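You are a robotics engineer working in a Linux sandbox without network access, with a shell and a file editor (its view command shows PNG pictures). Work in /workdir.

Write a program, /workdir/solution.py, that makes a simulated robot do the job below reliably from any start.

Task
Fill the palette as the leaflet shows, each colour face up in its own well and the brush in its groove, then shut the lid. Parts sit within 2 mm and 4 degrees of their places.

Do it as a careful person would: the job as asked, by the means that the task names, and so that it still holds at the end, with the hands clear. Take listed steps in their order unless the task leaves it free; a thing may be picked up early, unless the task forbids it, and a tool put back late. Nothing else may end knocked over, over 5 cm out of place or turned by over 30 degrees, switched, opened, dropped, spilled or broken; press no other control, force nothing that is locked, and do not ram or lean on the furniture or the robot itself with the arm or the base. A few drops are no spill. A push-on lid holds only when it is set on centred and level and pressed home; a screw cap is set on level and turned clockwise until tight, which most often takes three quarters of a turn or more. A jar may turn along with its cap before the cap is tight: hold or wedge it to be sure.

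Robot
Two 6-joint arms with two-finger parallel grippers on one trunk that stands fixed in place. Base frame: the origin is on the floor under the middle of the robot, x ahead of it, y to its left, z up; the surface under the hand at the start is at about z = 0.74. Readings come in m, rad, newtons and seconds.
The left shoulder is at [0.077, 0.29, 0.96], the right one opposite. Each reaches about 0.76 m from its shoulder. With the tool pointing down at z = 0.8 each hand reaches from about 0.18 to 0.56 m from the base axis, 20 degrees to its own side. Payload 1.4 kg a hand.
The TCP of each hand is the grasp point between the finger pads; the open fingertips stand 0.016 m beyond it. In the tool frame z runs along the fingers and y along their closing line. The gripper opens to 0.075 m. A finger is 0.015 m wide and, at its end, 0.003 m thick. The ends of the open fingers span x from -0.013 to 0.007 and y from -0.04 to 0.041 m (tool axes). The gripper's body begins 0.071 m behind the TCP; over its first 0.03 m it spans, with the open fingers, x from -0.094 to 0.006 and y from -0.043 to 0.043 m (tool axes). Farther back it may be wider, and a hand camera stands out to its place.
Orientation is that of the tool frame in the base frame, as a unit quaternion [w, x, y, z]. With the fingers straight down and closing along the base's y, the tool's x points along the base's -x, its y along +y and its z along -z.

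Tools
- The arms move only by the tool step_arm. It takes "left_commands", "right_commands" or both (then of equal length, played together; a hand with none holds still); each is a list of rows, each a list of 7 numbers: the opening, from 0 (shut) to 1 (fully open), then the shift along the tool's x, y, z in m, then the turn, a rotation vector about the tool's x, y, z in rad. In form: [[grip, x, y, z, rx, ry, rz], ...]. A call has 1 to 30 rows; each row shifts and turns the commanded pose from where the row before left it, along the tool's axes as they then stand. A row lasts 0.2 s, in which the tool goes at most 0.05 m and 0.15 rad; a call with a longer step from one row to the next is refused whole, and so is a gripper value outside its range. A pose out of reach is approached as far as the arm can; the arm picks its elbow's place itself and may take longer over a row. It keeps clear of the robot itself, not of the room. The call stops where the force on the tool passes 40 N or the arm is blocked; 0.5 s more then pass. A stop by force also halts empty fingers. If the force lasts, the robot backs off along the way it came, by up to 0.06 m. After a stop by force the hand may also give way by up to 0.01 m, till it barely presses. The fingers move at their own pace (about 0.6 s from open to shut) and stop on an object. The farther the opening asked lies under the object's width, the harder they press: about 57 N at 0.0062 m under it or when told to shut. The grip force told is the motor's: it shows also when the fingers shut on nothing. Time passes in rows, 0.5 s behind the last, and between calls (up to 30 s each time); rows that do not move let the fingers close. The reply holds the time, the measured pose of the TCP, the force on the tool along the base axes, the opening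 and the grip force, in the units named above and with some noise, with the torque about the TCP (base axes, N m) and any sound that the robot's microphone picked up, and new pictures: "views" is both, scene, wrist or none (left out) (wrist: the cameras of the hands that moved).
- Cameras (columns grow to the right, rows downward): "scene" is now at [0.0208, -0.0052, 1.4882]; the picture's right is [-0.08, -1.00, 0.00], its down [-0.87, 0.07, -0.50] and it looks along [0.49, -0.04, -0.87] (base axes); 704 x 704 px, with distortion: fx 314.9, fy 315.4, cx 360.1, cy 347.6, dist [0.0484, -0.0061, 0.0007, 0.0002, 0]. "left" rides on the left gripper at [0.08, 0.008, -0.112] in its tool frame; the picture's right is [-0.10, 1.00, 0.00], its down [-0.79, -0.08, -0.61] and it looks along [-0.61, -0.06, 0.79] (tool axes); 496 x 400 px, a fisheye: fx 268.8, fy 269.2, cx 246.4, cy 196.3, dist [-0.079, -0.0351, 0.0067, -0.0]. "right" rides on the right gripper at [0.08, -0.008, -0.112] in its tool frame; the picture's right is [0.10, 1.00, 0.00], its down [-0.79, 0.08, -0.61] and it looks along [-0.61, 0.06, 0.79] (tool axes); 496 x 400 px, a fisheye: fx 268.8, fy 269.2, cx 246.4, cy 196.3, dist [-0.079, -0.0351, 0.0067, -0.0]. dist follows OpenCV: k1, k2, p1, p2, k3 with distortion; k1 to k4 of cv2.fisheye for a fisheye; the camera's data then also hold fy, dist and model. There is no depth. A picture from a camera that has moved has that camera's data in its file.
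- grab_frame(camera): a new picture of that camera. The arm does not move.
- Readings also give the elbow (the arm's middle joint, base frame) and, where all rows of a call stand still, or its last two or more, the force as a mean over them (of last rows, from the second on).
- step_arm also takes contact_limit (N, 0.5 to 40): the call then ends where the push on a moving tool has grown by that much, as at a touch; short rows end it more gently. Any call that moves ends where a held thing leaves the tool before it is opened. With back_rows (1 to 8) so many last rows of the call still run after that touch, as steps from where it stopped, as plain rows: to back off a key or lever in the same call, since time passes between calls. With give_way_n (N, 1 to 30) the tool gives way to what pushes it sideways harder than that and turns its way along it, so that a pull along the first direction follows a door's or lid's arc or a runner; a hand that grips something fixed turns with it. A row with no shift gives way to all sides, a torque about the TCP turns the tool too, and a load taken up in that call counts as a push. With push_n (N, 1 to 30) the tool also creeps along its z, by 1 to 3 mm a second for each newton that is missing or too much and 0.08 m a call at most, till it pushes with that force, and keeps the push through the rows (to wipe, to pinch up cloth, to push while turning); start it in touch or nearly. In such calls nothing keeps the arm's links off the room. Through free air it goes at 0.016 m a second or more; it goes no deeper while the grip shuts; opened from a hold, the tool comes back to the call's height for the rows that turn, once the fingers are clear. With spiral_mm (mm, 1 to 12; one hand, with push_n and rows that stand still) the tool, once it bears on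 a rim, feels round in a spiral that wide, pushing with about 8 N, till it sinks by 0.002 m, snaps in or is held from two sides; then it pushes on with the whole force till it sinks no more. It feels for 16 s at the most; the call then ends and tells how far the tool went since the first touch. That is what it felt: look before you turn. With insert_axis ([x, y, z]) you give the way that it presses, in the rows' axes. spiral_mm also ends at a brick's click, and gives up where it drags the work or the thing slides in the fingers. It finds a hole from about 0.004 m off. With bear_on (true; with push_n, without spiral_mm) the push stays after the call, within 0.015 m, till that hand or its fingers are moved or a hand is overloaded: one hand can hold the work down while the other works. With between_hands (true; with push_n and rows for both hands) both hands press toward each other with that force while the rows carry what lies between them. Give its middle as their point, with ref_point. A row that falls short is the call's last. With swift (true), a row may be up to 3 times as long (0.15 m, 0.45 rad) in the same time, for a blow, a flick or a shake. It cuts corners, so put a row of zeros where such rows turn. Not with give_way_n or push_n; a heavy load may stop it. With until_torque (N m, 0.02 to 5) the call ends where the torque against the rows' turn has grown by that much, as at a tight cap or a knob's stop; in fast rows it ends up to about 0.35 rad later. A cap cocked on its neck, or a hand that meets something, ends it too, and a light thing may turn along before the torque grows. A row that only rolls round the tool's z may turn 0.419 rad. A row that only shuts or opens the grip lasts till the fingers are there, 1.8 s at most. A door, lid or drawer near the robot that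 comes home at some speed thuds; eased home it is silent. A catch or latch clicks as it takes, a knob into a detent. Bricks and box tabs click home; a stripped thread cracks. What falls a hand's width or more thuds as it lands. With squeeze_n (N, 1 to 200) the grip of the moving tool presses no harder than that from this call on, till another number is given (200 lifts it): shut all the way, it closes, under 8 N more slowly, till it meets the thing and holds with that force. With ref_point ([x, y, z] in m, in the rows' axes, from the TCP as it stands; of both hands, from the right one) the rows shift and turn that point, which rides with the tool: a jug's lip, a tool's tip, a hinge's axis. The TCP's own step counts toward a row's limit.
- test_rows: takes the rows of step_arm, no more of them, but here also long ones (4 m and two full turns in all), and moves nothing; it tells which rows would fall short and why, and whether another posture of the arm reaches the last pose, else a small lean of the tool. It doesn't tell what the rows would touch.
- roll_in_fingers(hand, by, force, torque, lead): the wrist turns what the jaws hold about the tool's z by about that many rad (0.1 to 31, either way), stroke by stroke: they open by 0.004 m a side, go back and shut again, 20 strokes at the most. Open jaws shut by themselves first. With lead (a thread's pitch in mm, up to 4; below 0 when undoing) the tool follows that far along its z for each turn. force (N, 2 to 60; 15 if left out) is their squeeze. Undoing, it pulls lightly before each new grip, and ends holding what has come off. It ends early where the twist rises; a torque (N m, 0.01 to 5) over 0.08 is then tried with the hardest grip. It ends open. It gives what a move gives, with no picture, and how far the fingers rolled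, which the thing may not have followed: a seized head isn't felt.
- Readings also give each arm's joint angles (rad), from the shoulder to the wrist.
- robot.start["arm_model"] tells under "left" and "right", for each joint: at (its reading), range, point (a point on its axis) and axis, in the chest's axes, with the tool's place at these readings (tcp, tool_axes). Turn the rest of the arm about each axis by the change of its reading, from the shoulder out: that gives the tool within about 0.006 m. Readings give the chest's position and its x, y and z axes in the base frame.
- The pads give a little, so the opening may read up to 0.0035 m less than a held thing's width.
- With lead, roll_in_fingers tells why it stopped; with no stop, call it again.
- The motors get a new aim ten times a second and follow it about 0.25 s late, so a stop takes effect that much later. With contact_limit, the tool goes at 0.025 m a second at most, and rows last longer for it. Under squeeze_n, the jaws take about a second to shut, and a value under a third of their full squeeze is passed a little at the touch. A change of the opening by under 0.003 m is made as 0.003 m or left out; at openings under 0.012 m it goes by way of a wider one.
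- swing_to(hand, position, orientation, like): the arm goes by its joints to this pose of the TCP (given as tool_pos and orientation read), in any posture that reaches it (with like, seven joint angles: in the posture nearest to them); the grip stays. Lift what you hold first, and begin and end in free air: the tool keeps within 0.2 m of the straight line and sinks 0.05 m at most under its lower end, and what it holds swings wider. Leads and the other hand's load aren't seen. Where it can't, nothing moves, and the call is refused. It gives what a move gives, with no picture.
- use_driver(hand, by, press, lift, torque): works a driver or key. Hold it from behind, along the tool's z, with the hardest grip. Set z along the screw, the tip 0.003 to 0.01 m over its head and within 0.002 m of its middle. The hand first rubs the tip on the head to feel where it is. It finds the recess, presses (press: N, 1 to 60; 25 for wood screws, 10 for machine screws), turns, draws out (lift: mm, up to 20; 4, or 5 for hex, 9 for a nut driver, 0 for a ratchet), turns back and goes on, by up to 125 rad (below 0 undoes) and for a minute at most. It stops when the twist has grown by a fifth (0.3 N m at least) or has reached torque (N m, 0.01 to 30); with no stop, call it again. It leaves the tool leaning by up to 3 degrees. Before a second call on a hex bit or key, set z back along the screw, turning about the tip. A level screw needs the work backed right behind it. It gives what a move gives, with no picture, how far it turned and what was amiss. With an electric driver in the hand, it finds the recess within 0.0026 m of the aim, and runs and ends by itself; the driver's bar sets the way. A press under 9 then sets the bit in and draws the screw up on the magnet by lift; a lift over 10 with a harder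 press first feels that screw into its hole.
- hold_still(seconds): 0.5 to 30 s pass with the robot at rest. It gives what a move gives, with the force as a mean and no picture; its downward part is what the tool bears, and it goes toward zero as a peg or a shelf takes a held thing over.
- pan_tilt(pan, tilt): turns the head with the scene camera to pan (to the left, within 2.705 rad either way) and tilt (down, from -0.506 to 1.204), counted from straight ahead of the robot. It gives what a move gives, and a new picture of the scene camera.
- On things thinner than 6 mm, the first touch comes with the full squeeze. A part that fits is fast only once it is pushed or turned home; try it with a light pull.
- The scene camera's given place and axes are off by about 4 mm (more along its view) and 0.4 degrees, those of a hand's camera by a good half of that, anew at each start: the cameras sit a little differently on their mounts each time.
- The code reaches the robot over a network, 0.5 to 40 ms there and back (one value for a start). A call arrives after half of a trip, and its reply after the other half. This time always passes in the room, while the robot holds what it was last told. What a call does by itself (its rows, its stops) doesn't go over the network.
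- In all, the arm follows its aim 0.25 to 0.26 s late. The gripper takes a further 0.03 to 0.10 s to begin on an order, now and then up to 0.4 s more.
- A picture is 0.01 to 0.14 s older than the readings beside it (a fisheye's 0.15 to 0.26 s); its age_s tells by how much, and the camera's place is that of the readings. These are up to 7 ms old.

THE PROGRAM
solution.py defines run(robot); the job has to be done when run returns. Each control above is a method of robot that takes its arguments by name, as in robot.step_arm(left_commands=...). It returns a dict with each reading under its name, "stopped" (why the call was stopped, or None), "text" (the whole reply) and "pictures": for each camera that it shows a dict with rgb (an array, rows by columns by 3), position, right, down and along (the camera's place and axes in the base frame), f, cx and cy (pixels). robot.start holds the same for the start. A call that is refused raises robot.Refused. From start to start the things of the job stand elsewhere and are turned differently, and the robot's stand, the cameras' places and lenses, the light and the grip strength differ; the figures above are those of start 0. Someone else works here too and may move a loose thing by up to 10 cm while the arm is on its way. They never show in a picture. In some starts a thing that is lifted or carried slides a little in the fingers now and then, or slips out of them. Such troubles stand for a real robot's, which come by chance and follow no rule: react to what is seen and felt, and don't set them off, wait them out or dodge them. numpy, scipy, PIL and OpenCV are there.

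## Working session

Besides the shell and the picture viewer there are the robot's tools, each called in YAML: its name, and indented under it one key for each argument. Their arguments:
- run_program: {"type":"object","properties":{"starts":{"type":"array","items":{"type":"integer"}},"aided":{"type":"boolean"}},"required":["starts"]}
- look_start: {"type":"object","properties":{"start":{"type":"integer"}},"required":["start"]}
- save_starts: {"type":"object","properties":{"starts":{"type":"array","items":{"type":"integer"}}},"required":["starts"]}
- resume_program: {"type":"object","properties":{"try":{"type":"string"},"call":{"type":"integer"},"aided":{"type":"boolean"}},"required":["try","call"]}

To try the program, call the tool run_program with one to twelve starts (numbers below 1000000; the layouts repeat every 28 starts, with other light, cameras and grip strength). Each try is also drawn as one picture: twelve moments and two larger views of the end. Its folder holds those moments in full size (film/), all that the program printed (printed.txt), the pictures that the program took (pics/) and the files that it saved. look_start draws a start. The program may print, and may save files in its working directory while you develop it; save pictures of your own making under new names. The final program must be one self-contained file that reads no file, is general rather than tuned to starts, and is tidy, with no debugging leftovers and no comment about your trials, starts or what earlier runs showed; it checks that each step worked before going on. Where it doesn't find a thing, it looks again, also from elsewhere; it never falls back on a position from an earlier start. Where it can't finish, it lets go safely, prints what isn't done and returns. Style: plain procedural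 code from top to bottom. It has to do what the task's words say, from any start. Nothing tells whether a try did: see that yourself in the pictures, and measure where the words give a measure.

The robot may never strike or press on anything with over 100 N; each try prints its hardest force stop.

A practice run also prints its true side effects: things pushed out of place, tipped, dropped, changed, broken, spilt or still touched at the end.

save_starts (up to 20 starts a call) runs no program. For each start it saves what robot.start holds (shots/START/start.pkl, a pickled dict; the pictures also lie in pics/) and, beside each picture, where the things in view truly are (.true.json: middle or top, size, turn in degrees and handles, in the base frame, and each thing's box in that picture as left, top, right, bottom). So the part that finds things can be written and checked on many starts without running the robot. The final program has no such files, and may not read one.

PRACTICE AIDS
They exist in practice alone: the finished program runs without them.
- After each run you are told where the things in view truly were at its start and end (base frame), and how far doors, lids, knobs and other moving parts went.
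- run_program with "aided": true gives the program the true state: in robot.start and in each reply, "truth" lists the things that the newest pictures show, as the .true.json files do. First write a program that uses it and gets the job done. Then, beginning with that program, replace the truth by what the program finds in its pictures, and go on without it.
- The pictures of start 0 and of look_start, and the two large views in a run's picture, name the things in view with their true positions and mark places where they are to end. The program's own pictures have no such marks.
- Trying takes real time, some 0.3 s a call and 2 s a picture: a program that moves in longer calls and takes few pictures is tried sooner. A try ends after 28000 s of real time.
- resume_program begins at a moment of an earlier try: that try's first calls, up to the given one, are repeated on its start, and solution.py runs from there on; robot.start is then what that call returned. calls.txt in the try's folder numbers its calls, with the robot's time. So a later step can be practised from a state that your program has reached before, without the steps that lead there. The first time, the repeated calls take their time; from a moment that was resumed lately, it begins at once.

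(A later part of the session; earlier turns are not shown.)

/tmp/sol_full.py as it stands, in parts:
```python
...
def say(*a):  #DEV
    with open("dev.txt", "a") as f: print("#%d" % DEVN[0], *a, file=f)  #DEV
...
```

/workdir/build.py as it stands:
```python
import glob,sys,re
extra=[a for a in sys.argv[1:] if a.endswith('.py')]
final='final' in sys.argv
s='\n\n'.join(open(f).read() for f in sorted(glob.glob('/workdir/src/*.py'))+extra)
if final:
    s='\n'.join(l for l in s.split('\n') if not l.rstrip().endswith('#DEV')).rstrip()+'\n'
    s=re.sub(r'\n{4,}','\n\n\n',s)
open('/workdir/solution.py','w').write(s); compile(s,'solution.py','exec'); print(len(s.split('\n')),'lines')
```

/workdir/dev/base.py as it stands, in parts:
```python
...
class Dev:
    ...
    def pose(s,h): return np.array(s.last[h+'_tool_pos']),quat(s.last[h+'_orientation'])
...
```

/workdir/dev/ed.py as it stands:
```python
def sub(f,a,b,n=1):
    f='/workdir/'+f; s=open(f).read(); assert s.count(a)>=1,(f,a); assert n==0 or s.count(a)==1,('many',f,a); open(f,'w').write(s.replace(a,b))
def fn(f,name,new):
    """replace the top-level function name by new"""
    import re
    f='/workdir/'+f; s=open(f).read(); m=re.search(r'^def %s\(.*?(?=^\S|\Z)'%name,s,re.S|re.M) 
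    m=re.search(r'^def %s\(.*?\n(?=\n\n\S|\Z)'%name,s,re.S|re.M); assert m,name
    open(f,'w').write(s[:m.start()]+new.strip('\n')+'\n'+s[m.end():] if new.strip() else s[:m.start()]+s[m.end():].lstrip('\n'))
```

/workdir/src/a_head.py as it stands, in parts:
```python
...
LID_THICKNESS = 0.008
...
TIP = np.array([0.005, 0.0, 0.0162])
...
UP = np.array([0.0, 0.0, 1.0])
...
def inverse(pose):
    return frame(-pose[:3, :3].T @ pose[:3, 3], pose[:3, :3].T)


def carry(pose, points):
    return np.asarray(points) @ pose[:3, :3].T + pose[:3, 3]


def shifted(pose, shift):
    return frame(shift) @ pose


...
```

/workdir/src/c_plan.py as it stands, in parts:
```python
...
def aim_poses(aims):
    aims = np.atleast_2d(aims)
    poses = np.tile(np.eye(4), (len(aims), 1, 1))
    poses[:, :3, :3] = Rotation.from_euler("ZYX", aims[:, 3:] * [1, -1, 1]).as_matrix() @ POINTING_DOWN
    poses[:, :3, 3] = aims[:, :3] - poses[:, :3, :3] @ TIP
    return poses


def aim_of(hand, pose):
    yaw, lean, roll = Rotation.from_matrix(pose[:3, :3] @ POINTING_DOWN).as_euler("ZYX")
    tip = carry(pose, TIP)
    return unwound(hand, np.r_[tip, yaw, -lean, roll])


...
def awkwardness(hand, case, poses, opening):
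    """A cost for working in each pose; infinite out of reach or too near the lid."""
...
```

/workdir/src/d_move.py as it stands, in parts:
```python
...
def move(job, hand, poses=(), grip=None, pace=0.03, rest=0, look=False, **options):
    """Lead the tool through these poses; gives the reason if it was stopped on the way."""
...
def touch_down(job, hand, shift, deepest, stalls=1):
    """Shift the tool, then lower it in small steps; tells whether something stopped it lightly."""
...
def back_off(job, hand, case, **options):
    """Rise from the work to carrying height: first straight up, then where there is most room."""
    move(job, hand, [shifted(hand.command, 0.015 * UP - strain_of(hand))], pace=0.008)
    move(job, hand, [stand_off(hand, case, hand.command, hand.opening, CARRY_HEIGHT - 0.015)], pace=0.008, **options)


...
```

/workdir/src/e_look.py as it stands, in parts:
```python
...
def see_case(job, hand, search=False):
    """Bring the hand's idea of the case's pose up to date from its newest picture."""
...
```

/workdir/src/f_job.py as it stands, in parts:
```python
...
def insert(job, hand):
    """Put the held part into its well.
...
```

run_program:
  starts: [237,1,4,7,25,26,2,5,11,19,16,13]
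  aided: true

```text
start 237: the program ran to its end; ended at 132 s after 85 calls; force stops 0; side effects: none; picture: runs/040_start237/film.png
truly, at the start (base frame, m): palette case middle [0.587, -0.06, 0.745], turned 176.0 degrees; round colour pan middle [0.48, 0.247, 0.748], turned -93.0 degrees; round colour pan middle [0.537, -0.34, 0.748], turned -85.0 degrees; round colour pan middle [0.544, 0.176, 0.748], turned -93.0 degrees; round colour pan middle [0.473, 0.112, 0.748], turned -93.0 degrees; round colour pan middle [0.477, 0.18, 0.748], turned -93.0 degrees; round colour pan middle [0.548, 0.244, 0.748], turned -93.0 degrees; round colour pan middle [0.519, -0.265, 0.748], turned -16.0 degrees; round colour pan middle [0.541, 0.109, 0.748], turned -93.0 degrees; oblong powder pan middle [0.478, -0.449, 0.748], turned -85.0 degrees; oblong powder pan middle [0.545, -0.428, 0.748], turned -85.0 degrees; double-ended brush middle [0.465, -0.322, 0.756], turned -85.0 degrees; palette lid middle [0.58, -0.151, 0.81], turned to 108.7 degrees (shut 0.0, open 108.0); face cloth middle [0.546, 0.416, 0.758], its own corners [[0.644, 0.504, 0.756], [0.455, 0.505, 0.747], [0.446, 0.353, 0.747], [0.644, 0.326, 0.751]], 39% lying open; face cloth tray middle [0.545, 0.415, 0.76], turned -90.0 degrees; pan and brush tray middle [0.505, -0.361, 0.748], turned -85.0 degrees
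truly, at the end (base frame, m): palette case middle [0.546, -0.063, 0.745], turned 176.0 degrees; round colour pan middle [0.48, 0.247, 0.748], turned -93.0 degrees; round colour pan middle [0.537, -0.34, 0.748], turned -85.0 degrees; round colour pan middle [0.544, 0.176, 0.748], turned -93.0 degrees; round colour pan middle [0.473, 0.112, 0.748], turned -93.0 degrees; round colour pan middle [0.477, 0.18, 0.748], turned -93.0 degrees; round colour pan middle [0.548, 0.244, 0.748], turned -93.0 degrees; round colour pan middle [0.519, -0.265, 0.748], turned -16.0 degrees; round colour pan middle [0.541, 0.109, 0.748], turned -93.0 degrees; oblong powder pan middle [0.478, -0.449, 0.748], turned -85.0 degrees; oblong powder pan middle [0.545, -0.428, 0.748], turned -85.0 degrees; double-ended brush middle [0.465, -0.322, 0.756], turned -85.0 degrees; pan and brush tray middle [0.505, -0.361, 0.748], turned -85.0 degrees; face cloth middle [0.546, 0.416, 0.758], its own corners [[0.644, 0.504, 0.756], [0.455, 0.505, 0.747], [0.446, 0.353, 0.747], [0.644, 0.326, 0.751]], 39% lying open; face cloth tray middle [0.545, 0.415, 0.76], turned -90.0 degrees; pressed pan tray middle [0.511, 0.178, 0.745], turned -93.0 degrees
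truly, parts that move: palette lid turns from 0 (shut) to 108 (open) degrees: 108.7 at the start, -0 to 109.9 on the way, -0 at the end

start 1: the program ran to its end; ended at 83 s after 43 calls; force stops 0; side effects: none; picture: runs/040_start1/film.png
truly, at the start (base frame, m): palette case middle [0.466, -0.015, 0.745], turned -85.0 degrees; round colour pan middle [0.418, 0.297, 0.748], turned -88.0 degrees; round colour pan middle [0.497, -0.292, 0.748], turned -90.0 degrees; round colour pan middle [0.488, 0.231, 0.748], turned -88.0 degrees; round colour pan middle [0.423, 0.161, 0.748], turned -88.0 degrees; round colour pan middle [0.42, 0.229, 0.748], turned -88.0 degrees; round colour pan middle [0.486, 0.299, 0.748], turned -88.0 degrees; round colour pan middle [0.497, -0.225, 0.748], turned -90.0 degrees; round colour pan middle [0.491, 0.163, 0.748], turned -88.0 degrees; oblong powder pan middle [0.428, -0.395, 0.748], turned -90.0 degrees; oblong powder pan middle [0.497, -0.38, 0.748], turned -90.0 degrees; double-ended brush middle [0.427, -0.267, 0.756], turned -90.0 degrees; pressed pan tray middle [0.454, 0.23, 0.745], turned -88.0 degrees; palette lid middle [0.557, -0.007, 0.81], turned to 108.4 degrees (shut 0.0, open 108.0); pan and brush tray middle [0.463, -0.31, 0.748], turned -90.0 degrees; face cloth middle [0.496, 0.466, 0.758], its own corners [[0.594, 0.554, 0.756], [0.405, 0.555, 0.747], [0.396, 0.403, 0.747], [0.594, 0.376, 0.751]], 39% lying open
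truly, at the end (base frame, m): palette case middle [0.466, -0.015, 0.745], turned -85.0 degrees; round colour pan middle [0.418, 0.297, 0.748], turned -88.0 degrees; round colour pan middle [0.497, -0.292, 0.748], turned -90.0 degrees; round colour pan middle [0.488, 0.231, 0.748], turned -88.0 degrees; round colour pan middle [0.423, 0.161, 0.748], turned -88.0 degrees; round colour pan middle [0.42, 0.229, 0.748], turned -88.0 degrees; round colour pan middle [0.486, 0.299, 0.748], turned -88.0 degrees; round colour pan middle [0.497, -0.225, 0.748], turned -90.0 degrees; round colour pan middle [0.491, 0.163, 0.748], turned -88.0 degrees; oblong powder pan middle [0.428, -0.395, 0.748], turned -90.0 degrees; oblong powder pan middle [0.497, -0.38, 0.748], turned -90.0 degrees; double-ended brush middle [0.427, -0.267, 0.756], turned -90.0 degrees; face cloth middle [0.496, 0.466, 0.758], its own corners [[0.594, 0.554, 0.756], [0.405, 0.555, 0.747], [0.396, 0.403, 0.747], [0.594, 0.376, 0.751]], 39% lying open; face cloth tray middle [0.495, 0.465, 0.76], turned -90.0 degrees; pan and brush tray middle [0.463, -0.31, 0.748], turned -90.0 degrees; pressed pan tray middle [0.454, 0.23, 0.745], turned -88.0 degrees
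truly, parts that move: palette lid turns from 0 (shut) to 108 (open) degrees: 108.4 at the start, -0 to 108.4 on the way, -0 at the end

start 4: the program ran to its end; ended at 120 s after 76 calls; force stops 0; side effects: none; picture: runs/040_start4/film.png
truly, at the start (base frame, m): palette case middle [0.549, -0.081, 0.745], turned -82.0 degrees; round colour pan middle [0.471, 0.254, 0.748], turned -86.0 degrees; round colour pan middle [0.554, -0.337, 0.748], turned -90.0 degrees; round colour pan middle [0.543, 0.19, 0.748], turned -86.0 degrees; round colour pan middle [0.48, 0.118, 0.748], turned -86.0 degrees; round colour pan middle [0.476, 0.186, 0.748], turned -86.0 degrees; round colour pan middle [0.539, 0.258, 0.748], turned -86.0 degrees; round colour pan middle [0.558, -0.254, 0.748], turned -109.0 degrees; round colour pan middle [0.548, 0.123, 0.748], turned -86.0 degrees; oblong powder pan middle [0.485, -0.44, 0.748], turned -90.0 degrees; oblong powder pan middle [0.554, -0.425, 0.748], turned -90.0 degrees; double-ended brush middle [0.484, -0.312, 0.756], turned -90.0 degrees; face cloth middle [0.546, 0.416, 0.758], its own corners [[0.644, 0.504, 0.756], [0.455, 0.505, 0.747], [0.446, 0.353, 0.747], [0.644, 0.326, 0.751]], 39% lying open; face cloth tray middle [0.545, 0.415, 0.76], turned -90.0 degrees; pan and brush tray middle [0.52, -0.355, 0.748], turned -90.0 degrees; palette lid middle [0.639, -0.068, 0.81], turned to 108.7 degrees (shut 0.0, open 108.0)
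truly, at the end (base frame, m): palette case middle [0.508, -0.085, 0.745], turned -81.0 degrees; round colour pan middle [0.471, 0.254, 0.748], turned -86.0 degrees; round colour pan middle [0.554, -0.337, 0.748], turned -90.0 degrees; round colour pan middle [0.543, 0.19, 0.748], turned -86.0 degrees; round colour pan middle [0.48, 0.118, 0.748], turned -86.0 degrees; round colour pan middle [0.476, 0.186, 0.748], turned -86.0 degrees; round colour pan middle [0.539, 0.258, 0.748], turned -86.0 degrees; round colour pan middle [0.558, -0.254, 0.748], turned -109.0 degrees; round colour pan middle [0.548, 0.123, 0.748], turned -86.0 degrees; oblong powder pan middle [0.485, -0.44, 0.748], turned -90.0 degrees; oblong powder pan middle [0.554, -0.425, 0.748], turned -90.0 degrees; double-ended brush middle [0.484, -0.312, 0.756], turned -90.0 degrees; pan and brush tray middle [0.52, -0.355, 0.748], turned -90.0 degrees; face cloth middle [0.546, 0.416, 0.758], its own corners [[0.644, 0.504, 0.756], [0.455, 0.505, 0.747], [0.446, 0.353, 0.747], [0.644, 0.326, 0.751]], 39% lying open; face cloth tray middle [0.545, 0.415, 0.76], turned -90.0 degrees; pressed pan tray middle [0.51, 0.188, 0.745], turned -86.0 degrees
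truly, parts that move: palette lid turns from 0 (shut) to 108 (open) degrees: 108.7 at the start, -0 to 109.6 on the way, -0 at the end

start 7: the program ran to its end; ended at 88 s after 47 calls; force stops 0; side effects: none; picture: runs/040_start7/film.png
truly, at the start (base frame, m): palette case middle [0.482, -0.014, 0.745], turned -85.0 degrees; round colour pan middle [0.418, 0.309, 0.748], turned -86.0 degrees; round colour pan middle [0.492, -0.306, 0.748], turned -85.0 degrees; round colour pan middle [0.491, 0.246, 0.748], turned -86.0 degrees; round colour pan middle [0.428, 0.173, 0.748], turned -86.0 degrees; round colour pan middle [0.423, 0.241, 0.748], turned -86.0 degrees; round colour pan middle [0.486, 0.314, 0.748], turned -86.0 degrees; round colour pan middle [0.45, -0.228, 0.748], turned 96.0 degrees; round colour pan middle [0.496, 0.178, 0.748], turned -86.0 degrees; oblong powder pan middle [0.433, -0.415, 0.748], turned -85.0 degrees; oblong powder pan middle [0.5, -0.393, 0.748], turned -85.0 degrees; double-ended brush middle [0.42, -0.287, 0.756], turned -85.0 degrees; pressed pan tray middle [0.457, 0.244, 0.745], turned -86.0 degrees; palette lid middle [0.572, -0.006, 0.81], turned to 108.4 degrees (shut 0.0, open 108.0); pan and brush tray middle [0.46, -0.327, 0.748], turned -85.0 degrees; face cloth middle [0.496, 0.466, 0.758], its own corners [[0.594, 0.554, 0.756], [0.405, 0.555, 0.747], [0.396, 0.403, 0.747], [0.594, 0.376, 0.751]], 39% lying open
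truly, at the end (base frame, m): palette case middle [0.482, -0.014, 0.745], turned -85.0 degrees; round colour pan middle [0.418, 0.309, 0.748], turned -86.0 degrees; round colour pan middle [0.492, -0.306, 0.748], turned -85.0 degrees; round colour pan middle [0.491, 0.246, 0.748], turned -86.0 degrees; round colour pan middle [0.428, 0.173, 0.748], turned -86.0 degrees; round colour pan middle [0.423, 0.241, 0.748], turned -86.0 degrees; round colour pan middle [0.486, 0.314, 0.748], turned -86.0 degrees; round colour pan middle [0.45, -0.228, 0.748], turned 96.0 degrees; round colour pan middle [0.496, 0.178, 0.748], turned -86.0 degrees; oblong powder pan middle [0.433, -0.415, 0.748], turned -85.0 degrees; oblong powder pan middle [0.5, -0.393, 0.748], turned -85.0 degrees; double-ended brush middle [0.42, -0.287, 0.756], turned -85.0 degrees; face cloth middle [0.496, 0.466, 0.758], its own corners [[0.594, 0.554, 0.756], [0.405, 0.555, 0.747], [0.396, 0.403, 0.747], [0.594, 0.376, 0.751]], 39% lying open; face cloth tray middle [0.495, 0.465, 0.76], turned -90.0 degrees; pan and brush tray middle [0.46, -0.327, 0.748], turned -85.0 degrees; pressed pan tray middle [0.457, 0.244, 0.745], turned -86.0 degrees
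truly, parts that move: palette lid turns from 0 (shut) to 108 (open) degrees: 108.4 at the start, -0 to 108.4 on the way, -0 at the end

start 25: the program ran to its end; ended at 84 s after 44 calls; force stops 0; side effects: none; picture: runs/040_start25/film.png
truly, at the start (base frame, m): palette case middle [0.536, -0.03, 0.745], turned -60.0 degrees; round colour pan middle [0.436, 0.298, 0.748], turned -90.0 degrees; round colour pan middle [0.49, -0.297, 0.748], turned -93.0 degrees; round colour pan middle [0.504, 0.23, 0.748], turned -90.0 degrees; round colour pan middle [0.436, 0.162, 0.748], turned -90.0 degrees; round colour pan middle [0.436, 0.23, 0.748], turned -90.0 degrees; round colour pan middle [0.504, 0.298, 0.748], turned -90.0 degrees; round colour pan middle [0.493, -0.23, 0.748], turned -93.0 degrees; round colour pan middle [0.504, 0.162, 0.748], turned -90.0 degrees; oblong powder pan middle [0.416, -0.397, 0.748], turned -93.0 degrees; oblong powder pan middle [0.486, -0.385, 0.748], turned -93.0 degrees; double-ended brush middle [0.421, -0.269, 0.756], turned -93.0 degrees; face cloth middle [0.496, 0.466, 0.758], its own corners [[0.594, 0.554, 0.756], [0.405, 0.555, 0.747], [0.396, 0.403, 0.747], [0.594, 0.376, 0.751]], 39% lying open; face cloth tray middle [0.495, 0.465, 0.76], turned -90.0 degrees; pressed pan tray middle [0.47, 0.23, 0.745], turned -90.0 degrees; pan and brush tray middle [0.455, -0.314, 0.748], turned -93.0 degrees
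truly, at the end (base frame, m): palette case middle [0.536, -0.03, 0.745], turned -60.0 degrees; round colour pan middle [0.436, 0.298, 0.748], turned -90.0 degrees; round colour pan middle [0.49, -0.297, 0.748], turned -93.0 degrees; round colour pan middle [0.504, 0.23, 0.748], turned -90.0 degrees; round colour pan middle [0.436, 0.162, 0.748], turned -90.0 degrees; round colour pan middle [0.436, 0.23, 0.748], turned -90.0 degrees; round colour pan middle [0.504, 0.298, 0.748], turned -90.0 degrees; round colour pan middle [0.493, -0.23, 0.748], turned -93.0 degrees; round colour pan middle [0.504, 0.162, 0.748], turned -90.0 degrees; oblong powder pan middle [0.416, -0.397, 0.748], turned -93.0 degrees; oblong powder pan middle [0.486, -0.385, 0.748], turned -93.0 degrees; double-ended brush middle [0.421, -0.269, 0.756], turned -93.0 degrees; face cloth middle [0.496, 0.466, 0.758], its own corners [[0.594, 0.554, 0.756], [0.405, 0.555, 0.747], [0.396, 0.403, 0.747], [0.594, 0.376, 0.751]], 39% lying open; face cloth tray middle [0.495, 0.465, 0.76], turned -90.0 degrees; pan and brush tray middle [0.455, -0.314, 0.748], turned -93.0 degrees; pressed pan tray middle [0.47, 0.23, 0.745], turned -90.0 degrees
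truly, parts that move: palette lid turns from 0 (shut) to 108 (open) degrees: 108.7 at the start, -0 to 108.7 on the way, -0 at the end

start 26: the program ran to its end; ended at 128 s after 83 calls; force stops 0; side effects: none; picture: runs/040_start26/film.png
truly, at the start (base frame, m): palette case middle [0.543, -0.121, 0.745], turned -104.0 degrees; round colour pan middle [0.489, 0.209, 0.748], turned -97.0 degrees; round colour pan middle [0.53, -0.395, 0.748], turned -83.0 degrees; round colour pan middle [0.548, 0.132, 0.748], turned -97.0 degrees; round colour pan middle [0.472, 0.074, 0.748], turned -97.0 degrees; round colour pan middle [0.48, 0.141, 0.748], turned -97.0 degrees; round colour pan middle [0.556, 0.2, 0.748], turned -97.0 degrees; round colour pan middle [0.522, -0.329, 0.748], turned -83.0 degrees; round colour pan middle [0.539, 0.065, 0.748], turned -97.0 degrees; oblong powder pan middle [0.475, -0.506, 0.748], turned -83.0 degrees; oblong powder pan middle [0.541, -0.482, 0.748], turned -83.0 degrees; double-ended brush middle [0.457, -0.379, 0.756], turned -83.0 degrees; face cloth middle [0.546, 0.366, 0.758], its own corners [[0.644, 0.454, 0.756], [0.455, 0.455, 0.747], [0.446, 0.303, 0.747], [0.644, 0.276, 0.751]], 39% lying open; face cloth tray middle [0.545, 0.365, 0.76], turned -90.0 degrees; palette lid middle [0.632, -0.142, 0.81], turned to 108.4 degrees (shut 0.0, open 108.0); pan and brush tray middle [0.499, -0.417, 0.748], turned -83.0 degrees
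truly, at the end (base frame, m): palette case middle [0.503, -0.123, 0.745], turned -104.0 degrees; round colour pan middle [0.489, 0.209, 0.748], turned -97.0 degrees; round colour pan middle [0.53, -0.395, 0.748], turned -83.0 degrees; round colour pan middle [0.548, 0.132, 0.748], turned -97.0 degrees; round colour pan middle [0.472, 0.074, 0.748], turned -97.0 degrees; round colour pan middle [0.48, 0.141, 0.748], turned -97.0 degrees; round colour pan middle [0.556, 0.2, 0.748], turned -97.0 degrees; round colour pan middle [0.522, -0.329, 0.748], turned -83.0 degrees; round colour pan middle [0.539, 0.065, 0.748], turned -97.0 degrees; oblong powder pan middle [0.475, -0.506, 0.748], turned -83.0 degrees; oblong powder pan middle [0.541, -0.482, 0.748], turned -83.0 degrees; double-ended brush middle [0.457, -0.379, 0.756], turned -83.0 degrees; pan and brush tray middle [0.499, -0.417, 0.748], turned -83.0 degrees; face cloth middle [0.546, 0.366, 0.758], its own corners [[0.644, 0.454, 0.756], [0.455, 0.455, 0.747], [0.446, 0.303, 0.747], [0.644, 0.276, 0.751]], 39% lying open; face cloth tray middle [0.545, 0.365, 0.76], turned -90.0 degrees
truly, parts that move: palette lid turns from 0 (shut) to 108 (open) degrees: 108.4 at the start, -0 to 109.2 on the way, -0 at the end

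start 2: the program ran to its end; ended at 121 s after 77 calls; force stops 0; side effects: none; picture: runs/040_start2/film.png
truly, at the start (base frame, m): palette case middle [0.478, 0.01, 0.745], turned -3.0 degrees; round colour pan middle [0.459, 0.268, 0.748], turned -83.0 degrees; round colour pan middle [0.546, -0.293, 0.748], turned -98.0 degrees; round colour pan middle [0.535, 0.21, 0.748], turned -83.0 degrees; round colour pan middle [0.476, 0.134, 0.748], turned -83.0 degrees; round colour pan middle [0.467, 0.201, 0.748], turned -83.0 degrees; round colour pan middle [0.526, 0.277, 0.748], turned -83.0 degrees; round colour pan middle [0.569, -0.229, 0.748], turned 58.0 degrees; round colour pan middle [0.543, 0.142, 0.748], turned -83.0 degrees; oblong powder pan middle [0.464, -0.386, 0.748], turned -98.0 degrees; oblong powder pan middle [0.534, -0.38, 0.748], turned -98.0 degrees; double-ended brush middle [0.48, -0.259, 0.756], turned -98.0 degrees; palette lid middle [0.482, 0.102, 0.81], turned to 108.7 degrees (shut 0.0, open 108.0); pressed pan tray middle [0.501, 0.205, 0.745], turned -83.0 degrees; pan and brush tray middle [0.51, -0.306, 0.748], turned -98.0 degrees; face cloth middle [0.546, 0.466, 0.758], its own corners [[0.644, 0.554, 0.756], [0.455, 0.555, 0.747], [0.446, 0.403, 0.747], [0.644, 0.376, 0.751]], 39% lying open
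truly, at the end (base frame, m): palette case middle [0.441, 0.008, 0.745], turned -2.0 degrees; round colour pan middle [0.459, 0.268, 0.748], turned -83.0 degrees; round colour pan middle [0.546, -0.293, 0.748], turned -98.0 degrees; round colour pan middle [0.535, 0.21, 0.748], turned -83.0 degrees; round colour pan middle [0.476, 0.134, 0.748], turned -83.0 degrees; round colour pan middle [0.467, 0.201, 0.748], turned -83.0 degrees; round colour pan middle [0.526, 0.277, 0.748], turned -83.0 degrees; round colour pan middle [0.569, -0.229, 0.748], turned 58.0 degrees; round colour pan middle [0.543, 0.142, 0.748], turned -83.0 degrees; oblong powder pan middle [0.464, -0.386, 0.748], turned -98.0 degrees; oblong powder pan middle [0.534, -0.38, 0.748], turned -98.0 degrees; double-ended brush middle [0.48, -0.259, 0.756], turned -98.0 degrees; face cloth middle [0.546, 0.466, 0.758], its own corners [[0.644, 0.554, 0.756], [0.455, 0.555, 0.747], [0.446, 0.403, 0.747], [0.644, 0.376, 0.751]], 39% lying open; face cloth tray middle [0.545, 0.465, 0.76], turned -90.0 degrees; pan and brush tray middle [0.51, -0.306, 0.748], turned -98.0 degrees; pressed pan tray middle [0.501, 0.205, 0.745], turned -83.0 degrees
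truly, parts that move: palette lid turns from 0 (shut) to 108 (open) degrees: 108.7 at the start, -0 to 110 on the way, -0 at the end

start 5: the program ran to its end; ended at 75 s after 39 calls; force stops 0; side effects: none; picture: runs/040_start5/film.png
truly, at the start (base frame, m): palette case middle [0.416, -0.126, 0.745], turned -142.0 degrees; round colour pan middle [0.44, 0.206, 0.748], turned -93.0 degrees; round colour pan middle [0.506, -0.397, 0.748], turned -90.0 degrees; round colour pan middle [0.505, 0.135, 0.748], turned -93.0 degrees; round colour pan middle [0.433, 0.07, 0.748], turned -93.0 degrees; round colour pan middle [0.437, 0.138, 0.748], turned -93.0 degrees; round colour pan middle [0.508, 0.203, 0.748], turned -93.0 degrees; round colour pan middle [0.506, -0.33, 0.748], turned -90.0 degrees; round colour pan middle [0.501, 0.067, 0.748], turned -93.0 degrees; oblong powder pan middle [0.437, -0.5, 0.748], turned -90.0 degrees; oblong powder pan middle [0.506, -0.485, 0.748], turned -90.0 degrees; double-ended brush middle [0.436, -0.372, 0.756], turned -90.0 degrees; palette lid middle [0.472, -0.198, 0.81], turned to 108.7 degrees (shut 0.0, open 108.0); face cloth middle [0.496, 0.366, 0.758], its own corners [[0.594, 0.454, 0.756], [0.405, 0.455, 0.747], [0.396, 0.303, 0.747], [0.594, 0.276, 0.751]], 39% lying open; face cloth tray middle [0.495, 0.365, 0.76], turned -90.0 degrees; pressed pan tray middle [0.471, 0.137, 0.745], turned -93.0 degrees
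truly, at the end (base frame, m): palette case middle [0.416, -0.126, 0.745], turned -142.0 degrees; round colour pan middle [0.44, 0.206, 0.748], turned -93.0 degrees; round colour pan middle [0.506, -0.397, 0.748], turned -90.0 degrees; round colour pan middle [0.505, 0.135, 0.748], turned -93.0 degrees; round colour pan middle [0.433, 0.07, 0.748], turned -93.0 degrees; round colour pan middle [0.437, 0.138, 0.748], turned -93.0 degrees; round colour pan middle [0.508, 0.203, 0.748], turned -93.0 degrees; round colour pan middle [0.506, -0.33, 0.748], turned -90.0 degrees; round colour pan middle [0.501, 0.067, 0.748], turned -93.0 degrees; oblong powder pan middle [0.437, -0.5, 0.748], turned -90.0 degrees; oblong powder pan middle [0.506, -0.485, 0.748], turned -90.0 degrees; double-ended brush middle [0.436, -0.372, 0.756], turned -90.0 degrees; pan and brush tray middle [0.472, -0.415, 0.748], turned -90.0 degrees; face cloth middle [0.496, 0.366, 0.758], its own corners [[0.594, 0.454, 0.756], [0.405, 0.455, 0.747], [0.396, 0.303, 0.747], [0.594, 0.276, 0.751]], 39% lying open; face cloth tray middle [0.495, 0.365, 0.76], turned -90.0 degrees; palette lid middle [0.415, -0.124, 0.759], turned to -0.0 degrees (shut 0.0, open 108.0)
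truly, parts that move: palette lid turns from 0 (shut) to 108 (open) degrees: 108.7 at the start, -0 to 108.7 on the way, -0 at the end

start 11: the program ran to its end; ended at 129 s after 84 calls; force stops 0; side effects: none; picture: runs/040_start11/film.png
truly, at the start (base frame, m): palette case middle [0.541, 0.064, 0.745], turned -41.0 degrees; round colour pan middle [0.431, 0.414, 0.748], turned -95.0 degrees; round colour pan middle [0.504, -0.187, 0.748], turned -90.0 degrees; round colour pan middle [0.492, 0.34, 0.748], turned -95.0 degrees; round colour pan middle [0.418, 0.279, 0.748], turned -95.0 degrees; round colour pan middle [0.424, 0.347, 0.748], turned -95.0 degrees; round colour pan middle [0.499, 0.408, 0.748], turned -95.0 degrees; round colour pan middle [0.504, -0.12, 0.748], turned -90.0 degrees; round colour pan middle [0.486, 0.272, 0.748], turned -95.0 degrees; oblong powder pan middle [0.435, -0.29, 0.748], turned -90.0 degrees; oblong powder pan middle [0.504, -0.275, 0.748], turned -90.0 degrees; double-ended brush middle [0.434, -0.162, 0.756], turned -90.0 degrees; pan and brush tray middle [0.47, -0.205, 0.748], turned -90.0 degrees; face cloth middle [0.496, 0.566, 0.758], its own corners [[0.594, 0.654, 0.756], [0.405, 0.655, 0.747], [0.396, 0.503, 0.747], [0.594, 0.476, 0.751]], 39% lying open; face cloth tray middle [0.495, 0.565, 0.76], turned -90.0 degrees; pressed pan tray middle [0.458, 0.343, 0.745], turned -95.0 degrees
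truly, at the end (base frame, m): palette case middle [0.499, 0.063, 0.745], turned -41.0 degrees; round colour pan middle [0.431, 0.414, 0.748], turned -95.0 degrees; round colour pan middle [0.504, -0.187, 0.748], turned -90.0 degrees; round colour pan middle [0.492, 0.34, 0.748], turned -95.0 degrees; round colour pan middle [0.418, 0.279, 0.748], turned -95.0 degrees; round colour pan middle [0.424, 0.347, 0.748], turned -95.0 degrees; round colour pan middle [0.499, 0.408, 0.748], turned -95.0 degrees; round colour pan middle [0.504, -0.12, 0.748], turned -90.0 degrees; round colour pan middle [0.486, 0.272, 0.748], turned -95.0 degrees; oblong powder pan middle [0.435, -0.29, 0.748], turned -90.0 degrees; oblong powder pan middle [0.504, -0.275, 0.748], turned -90.0 degrees; double-ended brush middle [0.434, -0.162, 0.756], turned -90.0 degrees; pressed pan tray middle [0.458, 0.343, 0.745], turned -95.0 degrees; face cloth middle [0.496, 0.566, 0.758], its own corners [[0.594, 0.654, 0.756], [0.405, 0.655, 0.747], [0.396, 0.503, 0.747], [0.594, 0.476, 0.751]], 39% lying open; face cloth tray middle [0.495, 0.565, 0.76], turned -90.0 degrees; pan and brush tray middle [0.47, -0.205, 0.748], turned -90.0 degrees
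truly, parts that move: palette lid turns from 0 (shut) to 108 (open) degrees: 108.7 at the start, -0 to 110 on the way, -0 at the end

start 19: the program ran to its end; ended at 80 s after 43 calls; force stops 0; side effects: none; picture: runs/040_start19/film.png
truly, at the start (base frame, m): palette case middle [0.501, 0.029, 0.745], turned -131.0 degrees; round colour pan middle [0.477, 0.349, 0.748], turned -86.0 degrees; round colour pan middle [0.539, -0.247, 0.748], turned -88.0 degrees; round colour pan middle [0.55, 0.286, 0.748], turned -86.0 degrees; round colour pan middle [0.487, 0.213, 0.748], turned -86.0 degrees; round colour pan middle [0.482, 0.281, 0.748], turned -86.0 degrees; round colour pan middle [0.545, 0.353, 0.748], turned -86.0 degrees; round colour pan middle [0.537, -0.18, 0.748], turned -88.0 degrees; round colour pan middle [0.554, 0.218, 0.748], turned -86.0 degrees; oblong powder pan middle [0.474, -0.353, 0.748], turned -88.0 degrees; oblong powder pan middle [0.542, -0.335, 0.748], turned -88.0 degrees; double-ended brush middle [0.468, -0.225, 0.756], turned -88.0 degrees; face cloth middle [0.546, 0.516, 0.758], its own corners [[0.644, 0.604, 0.756], [0.455, 0.605, 0.747], [0.446, 0.453, 0.747], [0.644, 0.426, 0.751]], 39% lying open; face cloth tray middle [0.545, 0.515, 0.76], turned -90.0 degrees; pan and brush tray middle [0.506, -0.267, 0.748], turned -88.0 degrees; pressed pan tray middle [0.516, 0.283, 0.745], turned -86.0 degrees
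truly, at the end (base frame, m): palette case middle [0.501, 0.029, 0.745], turned -131.0 degrees; round colour pan middle [0.477, 0.349, 0.748], turned -86.0 degrees; round colour pan middle [0.539, -0.247, 0.748], turned -88.0 degrees; round colour pan middle [0.55, 0.286, 0.748], turned -86.0 degrees; round colour pan middle [0.487, 0.213, 0.748], turned -86.0 degrees; round colour pan middle [0.482, 0.281, 0.748], turned -86.0 degrees; round colour pan middle [0.545, 0.353, 0.748], turned -86.0 degrees; round colour pan middle [0.537, -0.18, 0.748], turned -88.0 degrees; round colour pan middle [0.554, 0.218, 0.748], turned -86.0 degrees; oblong powder pan middle [0.474, -0.353, 0.748], turned -88.0 degrees; oblong powder pan middle [0.542, -0.335, 0.748], turned -88.0 degrees; double-ended brush middle [0.468, -0.225, 0.756], turned -88.0 degrees; face cloth middle [0.546, 0.516, 0.758], its own corners [[0.644, 0.604, 0.756], [0.455, 0.605, 0.747], [0.446, 0.453, 0.747], [0.644, 0.426, 0.751]], 39% lying open; face cloth tray middle [0.545, 0.515, 0.76], turned -90.0 degrees; pan and brush tray middle [0.506, -0.267, 0.748], turned -88.0 degrees; pressed pan tray middle [0.516, 0.283, 0.745], turned -86.0 degrees
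truly, parts that move: palette lid turns from 0 (shut) to 108 (open) degrees: 108.7 at the start, -0 to 108.7 on the way, -0 at the end

start 16: the program ran to its end; ended at 79 s after 42 calls; force stops 0; side effects: none; picture: runs/040_start16/film.png
truly, at the start (base frame, m): palette case middle [0.428, 0.06, 0.745], turned 9.0 degrees; round colour pan middle [0.434, 0.389, 0.748], turned -88.0 degrees; round colour pan middle [0.49, -0.179, 0.748], turned -83.0 degrees; round colour pan middle [0.504, 0.323, 0.748], turned -88.0 degrees; round colour pan middle [0.438, 0.253, 0.748], turned -88.0 degrees; round colour pan middle [0.436, 0.321, 0.748], turned -88.0 degrees; round colour pan middle [0.502, 0.391, 0.748], turned -88.0 degrees; round colour pan middle [0.482, -0.113, 0.748], turned -83.0 degrees; round colour pan middle [0.506, 0.255, 0.748], turned -88.0 degrees; oblong powder pan middle [0.435, -0.29, 0.748], turned -83.0 degrees; oblong powder pan middle [0.501, -0.266, 0.748], turned -83.0 degrees; double-ended brush middle [0.417, -0.163, 0.756], turned -83.0 degrees; palette lid middle [0.414, 0.15, 0.81], turned to 108.7 degrees (shut 0.0, open 108.0); pressed pan tray middle [0.47, 0.322, 0.745], turned -88.0 degrees; pan and brush tray middle [0.459, -0.201, 0.748], turned -83.0 degrees; face cloth middle [0.496, 0.566, 0.758], its own corners [[0.594, 0.654, 0.756], [0.405, 0.655, 0.747], [0.396, 0.503, 0.747], [0.594, 0.476, 0.751]], 39% lying open
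truly, at the end (base frame, m): palette case middle [0.428, 0.06, 0.745], turned 9.0 degrees; round colour pan middle [0.434, 0.389, 0.748], turned -88.0 degrees; round colour pan middle [0.49, -0.179, 0.748], turned -83.0 degrees; round colour pan middle [0.504, 0.323, 0.748], turned -88.0 degrees; round colour pan middle [0.438, 0.253, 0.748], turned -88.0 degrees; round colour pan middle [0.436, 0.321, 0.748], turned -88.0 degrees; round colour pan middle [0.502, 0.391, 0.748], turned -88.0 degrees; round colour pan middle [0.482, -0.113, 0.748], turned -83.0 degrees; round colour pan middle [0.506, 0.255, 0.748], turned -88.0 degrees; oblong powder pan middle [0.435, -0.29, 0.748], turned -83.0 degrees; oblong powder pan middle [0.501, -0.266, 0.748], turned -83.0 degrees; double-ended brush middle [0.417, -0.163, 0.756], turned -83.0 degrees; pressed pan tray middle [0.47, 0.322, 0.745], turned -88.0 degrees; face cloth middle [0.496, 0.566, 0.758], its own corners [[0.594, 0.654, 0.756], [0.405, 0.655, 0.747], [0.396, 0.503, 0.747], [0.594, 0.476, 0.751]], 39% lying open; face cloth tray middle [0.495, 0.565, 0.76], turned -90.0 degrees; pan and brush tray middle [0.459, -0.201, 0.748], turned -83.0 degrees
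truly, parts that move: palette lid turns from 0 (shut) to 108 (open) degrees: 108.7 at the start, -0 to 108.7 on the way, -0 at the end

start 13: the program ran to its end; ended at 123 s after 79 calls; force stops 0; side effects: none; picture: runs/040_start13/film.png
truly, at the start (base frame, m): palette case middle [0.587, -0.06, 0.745], turned 176.0 degrees; round colour pan middle [0.48, 0.247, 0.748], turned -93.0 degrees; round colour pan middle [0.537, -0.34, 0.748], turned -85.0 degrees; round colour pan middle [0.544, 0.176, 0.748], turned -93.0 degrees; round colour pan middle [0.473, 0.112, 0.748], turned -93.0 degrees; round colour pan middle [0.477, 0.18, 0.748], turned -93.0 degrees; round colour pan middle [0.548, 0.244, 0.748], turned -93.0 degrees; round colour pan middle [0.519, -0.265, 0.748], turned -16.0 degrees; round colour pan middle [0.541, 0.109, 0.748], turned -93.0 degrees; oblong powder pan middle [0.478, -0.449, 0.748], turned -85.0 degrees; oblong powder pan middle [0.545, -0.428, 0.748], turned -85.0 degrees; double-ended brush middle [0.465, -0.322, 0.756], turned -85.0 degrees; face cloth middle [0.546, 0.416, 0.758], its own corners [[0.644, 0.504, 0.756], [0.455, 0.505, 0.747], [0.446, 0.353, 0.747], [0.644, 0.326, 0.751]], 39% lying open; face cloth tray middle [0.545, 0.415, 0.76], turned -90.0 degrees; pan and brush tray middle [0.505, -0.361, 0.748], turned -85.0 degrees; pressed pan tray middle [0.511, 0.178, 0.745], turned -93.0 degrees
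truly, at the end (base frame, m): palette case middle [0.548, -0.064, 0.745], turned 175.0 degrees; round colour pan middle [0.48, 0.247, 0.748], turned -93.0 degrees; round colour pan middle [0.537, -0.34, 0.748], turned -85.0 degrees; round colour pan middle [0.544, 0.176, 0.748], turned -93.0 degrees; round colour pan middle [0.473, 0.112, 0.748], turned -93.0 degrees; round colour pan middle [0.477, 0.18, 0.748], turned -93.0 degrees; round colour pan middle [0.548, 0.244, 0.748], turned -93.0 degrees; round colour pan middle [0.519, -0.265, 0.748], turned -16.0 degrees; round colour pan middle [0.541, 0.109, 0.748], turned -93.0 degrees; oblong powder pan middle [0.478, -0.449, 0.748], turned -85.0 degrees; oblong powder pan middle [0.545, -0.428, 0.748], turned -85.0 degrees; double-ended brush middle [0.465, -0.322, 0.756], turned -85.0 degrees; pan and brush tray middle [0.505, -0.361, 0.748], turned -85.0 degrees; face cloth middle [0.546, 0.416, 0.758], its own corners [[0.644, 0.504, 0.756], [0.455, 0.505, 0.747], [0.446, 0.353, 0.747], [0.644, 0.326, 0.751]], 39% lying open; face cloth tray middle [0.545, 0.415, 0.76], turned -90.0 degrees; pressed pan tray middle [0.511, 0.178, 0.745], turned -93.0 degrees
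truly, parts that move: palette lid turns from 0 (shut) to 108 (open) degrees: 108.7 at the start, -0 to 110 on the way, -0 at the end
```

```bash
cd /workdir/runs; for d in 040_*; do echo "== $d $(cat $d/printed.txt | head -3)"; grep -E "lid|pressed|REFUSED|!|restated" $d/dev.txt | cut -c1-170; done
```

```text
== 040_start1 
#0 restated [-1.88 0.12 -0.71 | 0.0 -0.0 -0.1] joints 0.005
#0 restated [-1.13 -0.18 1.20 | 0.1 0.2 -0.0] joints 0.007
#4 restated [-1.04 0.24 -0.69 | 0.0 0.0 0.0] joints 0.005
#7 restated [-0.62 0.32 -2.70 | 0.0 0.1 -0.1] joints 0.014
#9 lid left 5.4 [ 0.61  0.09  0.83 -0.37  0.61  0.  ] [-85. -35.  10.]
#11 on lid? False 0.84 [ -3.3 -39.2  14.4] [  0.6 -44.9  14.9]  [ 2.1 -1.7  4. ]
#11    ! 74.9 left None ['heard: click']
#11 pressed [-1.9  1.4  8.8] heard: click
#11 restated [-0.72 1.31 0.31 | -0.0 0.0 -0.1] joints 0.005
== 040_start11 
#0 restated [0.25 0.37 -0.10 | -0.0 0.1 0.0] joints 0.002
#0 restated [0.51 -0.73 -0.30 | 0.0 0.1 -0.0] joints 0.002
#4 restated [-1.12 0.18 0.31 | -0.1 0.1 0.1] joints 0.005
#7 restated [0.16 -0.54 -0.30 | 0.0 0.0 0.0] joints 0.004
#13 restated [0.33 -0.39 -0.10 | 0.1 0.1 0.1] joints 0.002
#16 lid left 1.5 [ 0.53  0.22  0.82 -0.17  0.17  0.  ] [-85. -23.  10.]
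#18 on lid? False 0.95 [  8.3 -32.3  15.5] [  1.  -45.   15.5]  [-0.7  0.9  3.5]
#18    ! 120.1 left None ['heard: click']
#18 pressed [-6.6  4.5 18.6] heard: click
#18 restated [0.15 -0.27 0.50 | 0.1 0.1 0.1] joints 0.002
== 040_start13 
#0 restated [0.14 -0.04 0.00 | 0.1 0.0 0.0] joints 0.001
#0 restated [0.33 -0.86 0.50 | -0.1 -0.1 0.4] joints 0.007
#5 restated [-0.66 -0.26 1.60 | -0.0 0.1 0.0] joints 0.005
#8 restated [-0.43 -0.56 0.10 | 0.1 -0.1 0.0] joints 0.003
#14 restated [-0.78 0.66 0.50 | -0.1 -0.1 -0.1] joints 0.002
#17 lid right 2.3 [ 0.46 -0.18  0.82  0.29  0.35  0.  ] [ 85. -23.  10.]
#19 on lid? False 0.96 [ 17.  -52.6  16.3] [ 20.1 -46.3  13.8]  [-0.3  1.   3.9]
#19    ! 113.8 right None ['heard: click']
#19 pressed [-4.4 -2.  10.1] heard: click
#19 restated [-0.87 0.71 0.40 | -0.1 -0.1 0.0] joints 0.002
== 040_start16 
#0 restated [-2.44 -0.53 0.18 | -0.0 -0.0 0.1] joints 0.007
#0 restated [-0.18 0.10 -0.00 | 0.0 0.0 0.0] joints 0.002
#4 restated [-0.91 -0.62 0.30 | 0.1 0.1 0.1] joints 0.005
#7 restated [0.41 0.12 -0.10 | 0.0 0.1 -0.0] joints 0.002
#9 lid left 1.5 [ 0.41  0.18  0.82 -0.33  0.52  0.  ] [  0. -23.  10.]
#11 on lid? False 0.94 [  0.7 -31.7  13.2] [  0.7 -45.1  14. ]  [-0.2  1.   2.7]
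#11    ! 70.3 left None ['heard: click']
#11 pressed [-1.4  0.9  9.6] heard: click
#11 restated [-0.77 -0.66 1.00 | -0.0 0.6 0.1] joints 0.011
== 040_start19 
#0 restated [1.12 -1.21 -0.30 | 0.1 0.1 0.0] joints 0.004
#0 restated [0.85 1.36 -0.40 | 0.1 -0.1 0.0] joints 0.007
#4 restated [1.15 -0.85 -0.91 | -0.2 0.3 0.1] joints 0.005
#7 restated [-1.78 -2.45 0.32 | 0.0 0.0 0.0] joints 0.009
#9 lid right 2.8 [ 0.56 -0.12  0.82  0.34  0.35  0.  ] [ 85. -23.  10.]
#11 on lid? False 0.97 [ 14.4 -35.6  15.4] [ 17.4 -44.6  15.9]  [ 0.1 -0.6  3.3]
#11    ! 70.5 right None ['heard: click']
#11 pressed [-2.1 -2.1 11.8] heard: click
#11 restated [-0.33 -0.39 0.10 | 0.1 -0.0 -0.0] joints 0.003
== 040_start2 
#0 restated [0.22 0.01 -0.10 | 0.0 0.0 0.0] joints 0.002
#0 restated [-0.41 -0.34 0.40 | 0.1 -0.0 0.1] joints 0.002
#4 restated [-0.92 0.64 -0.59 | 0.0 -0.0 0.1] joints 0.005
#7 restated [-1.49 -0.21 -0.80 | -0.1 -0.2 0.0] joints 0.005
#13 restated [0.01 -0.22 -0.10 | 0.0 0.0 0.0] joints 0.002
#16 lid left 1.4 [ 0.45  0.14  0.82 -0.39  0.35  0.  ] [  0. -23.  10.]
#18 on lid? False 0.95 [  7.7 -27.2  14.6] [  0.3 -45.   18.6]  [-1.4  1.3  3.1]
#18    ! 113.0 left None ['heard: click']
#18 pressed [-1.2  1.   8.3] heard: click
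#18 restated [-0.04 -0.14 0.50 | -0.0 0.1 0.0] joints 0.002
== 040_start237 
#0 restated [0.31 0.06 -0.10 | -0.1 0.1 0.1] joints 0.002
#0 restated [-0.30 0.50 -0.00 | -0.1 -0.1 -0.1] joints 0.002
#5 restated [-0.68 -0.84 0.20 | 0.1 -0.2 0.1] joints 0.003
#8 restated [0.59 -1.01 0.40 | 0.1 0.1 -0.1] joints 0.002
#14 restated [-1.50 0.60 1.80 | -0.0 -0.0 -0.1] joints 0.009
#17 lid right 2.3 [ 0.47 -0.18  0.82  0.28  0.35  0.  ] [ 85. -23.  10.]
#19 on lid? False 0.97 [ 41.4 -49.9  16. ] [ 58.4 -45.2  14.6]  [ 0.1 -0.5  2.5]
#19    ! 122.1 right None ['heard: click']
#19 pressed [-7.9 -4.9 16.9] heard: click
#19 restated [-1.33 -0.76 -0.59 | 0.2 0.2 -0.1] joints 0.010
== 040_start25 
#0 restated [-0.03 -0.36 0.00 | -0.1 -0.0 -0.0] joints 0.002
#0 restated [-0.86 -0.10 0.50 | -0.1 -0.2 0.0] joints 0.003
#4 restated [-0.96 0.50 -0.40 | -0.1 -0.3 0.1] joints 0.004
#7 restated [-0.40 0.11 0.10 | -0.0 -0.1 0.0] joints 0.002
#9 lid left 6.2 [ 0.62  0.11  0.83 -0.33  0.61  0.  ] [-85. -35.  10.]
#11 on lid? False 0.94 [-31.1 -51.3  16.2] [-38.6 -44.9  14. ]  [0.9 0.6 4.3]
#11    ! 74.5 left None ['heard: click']
#11 pressed [-3.4  3.1 11.2] heard: click
#11 restated [-0.21 -0.23 0.20 | -0.1 -0.0 0.1] joints 0.002
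== 040_start26 
#0 restated [0.19 -0.35 0.30 | -0.0 0.1 0.0] joints 0.004
#0 restated [-1.16 -1.08 0.29 | 0.1 -0.4 0.2] joints 0.005
#4 restated [0.20 0.68 0.00 | -0.1 -0.0 -0.2] joints 0.004
#7 restated [0.33 -0.86 0.10 | -0.1 0.0 0.2] joints 0.003
#13 restated [-0.78 -0.38 -0.90 | -0.1 0.0 -0.1] joints 0.007
#16 lid right 4.2 [ 0.64 -0.24  0.81  0.1   0.52  0.  ] [ 85. -23.  10.]
#18 on lid? False 0.96 [ -0.8 -32.4  14.2] [ -0.5 -44.1  13.8]  [ 0.9 -0.1  2.6]
#18    ! 119.4 right None ['heard: click']
#18 pressed [-5.2 -2.9 18.1] heard: click
#18 restated [-0.50 -0.29 0.10 | 0.1 -0.1 -0.1] joints 0.003
== 040_start4 
#0 restated [-0.22 -0.01 -0.00 | -0.1 0.1 0.1] joints 0.002
#0 restated [-2.48 -1.60 -0.42 | 0.0 0.0 0.0] joints 0.012
#4 restated [0.09 0.05 0.40 | -0.1 0.2 0.0] joints 0.005
#7 restated [-2.21 -0.27 -0.79 | 0.1 -0.1 0.0] joints 0.010
#13 restated [-1.48 -0.22 -0.30 | 0.0 -0.4 -0.0] joints 0.004
#16 lid right 6.9 [ 0.66 -0.12  0.84  0.3   0.79  0.  ] [ 45. -45.  10.]
#18 on lid? False 0.86 [ -0.4 -43.3  14.7] [ -0.  -45.4  14.9]  [-0.1 -0.7  2.6]
#18    ! 112.1 right None ['heard: click']
#18 pressed [-0.5 -0.9  6. ] heard: click
#18 restated [-1.56 0.05 -0.30 | 0.1 -0.1 -0.2] joints 0.004
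== 040_start5 
#0 restated [-0.10 0.18 0.10 | 0.0 0.0 0.0] joints 0.002
#0 restated [-1.00 0.67 -0.40 | -0.1 0.1 -0.1] joints 0.007
#4 restated [-0.05 0.09 0.10 | 0.0 0.0 0.0] joints 0.002
#7 restated [-1.11 0.27 0.20 | -0.1 -0.1 0.0] joints 0.004
#9 lid right 0.1 [ 0.5  -0.23  0.82  0.16  0.09  0.  ] [  0. -23.  10.]
#11 on lid? False 0.98 [ -3.7 -35.1  14.9] [ -0.9 -43.8  13.3]  [-1.2 -0.3  2.9]
#11    ! 67.0 right None ['heard: click']
#11 pressed [-1.6 -0.8  6.4] heard: click
#11 restated [-0.32 -1.20 -0.40 | 0.1 -0.1 0.0] joints 0.004
== 040_start7 
#0 restated [0.80 -1.04 -0.60 | 0.1 0.1 0.1] joints 0.004
#0 restated [-0.27 -0.08 -0.50 | -0.0 -0.1 -0.1] joints 0.002
#4 restated [0.13 -0.04 -0.20 | 0.0 0.0 0.0] joints 0.002
#7 restated [-0.14 -0.04 -0.10 | 0.0 0.0 0.0] joints 0.002
#9 lid right 6.8 [ 0.63 -0.09  0.84  0.35  0.7   0.  ] [ 85. -45.  10.]
#11 on lid? False 0.85 [  8.8 -37.4  15.2] [ -2.  -44.6  16.6]  [0.9 0.  3.9]
#11    ! 79.6 right None ['heard: click']
#11 pressed [-2.6 -2.6 16.3] heard: click
#11 restated [-0.02 -1.48 -0.59 | -0.1 0.1 -0.1] joints 0.007
```

```bash
cd /workdir; python - <<'E'
import sys; sys.path.insert(0,'dev')
from ed import *
fn('src/f_job.py','press_lid','''
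def press_lid(job, hand):
    """Press the lowered lid near its front edge; tells whether its catch has clicked."""
    def tip_on_case():
        return carry(inverse(hand.case.pose) @ hand.reading, TIP)

    down = SimpleNamespace(pose=job.case.pose, lid=0.0)
    presses = np.array([[*carry(down.pose, [x, -0.045, 0.025]), aim_of(hand, hand.command)[3], lean, 0]
                        for x in np.arange(-0.06, 0.061, 0.02) for lean in np.radians(np.arange(0, 41, 5))])
    costs = awkwardness(hand, down, aim_poses(presses), 0)
    costs += 20 * abs(carry(inverse(down.pose), presses[:, :3])[:, 0])
    move(job, hand, aim_poses(presses[costs.argmin()]), pace=0.01, look=True)
    seen = see_case(job, hand, search=True)  # It shows through its lid.
    say("over lid", seen, "%.2f" % hand.dev_share, (tip_on_case() * 1000).round(1))  #DEV
    forward = np.clip(tip_on_case()[1] + 0.048, -0.015, 0.015) if seen else 0.0
    touch_down(job, hand, -forward * down.pose[:3, 1], 0.03)
    missed_lid = seen and tip_on_case()[2] < LID_THICKNESS
    say("on lid?", not missed_lid, (tip_on_case() * 1000).round(1), hand.heard, hand.force)  #DEV
    for _ in range(0 if missed_lid else 30):
        if "click" in hand.heard or move(job, hand, [shifted(hand.command, -0.004 * UP)], rest=2):
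            break
    say("pressed", hand.force, hand.heard)  #DEV
    back_off(job, hand, down)
    if "click" in hand.heard:
        job.case = down
    return job.case is down
''')
E
python build.py
```

```text
1946 lines
```

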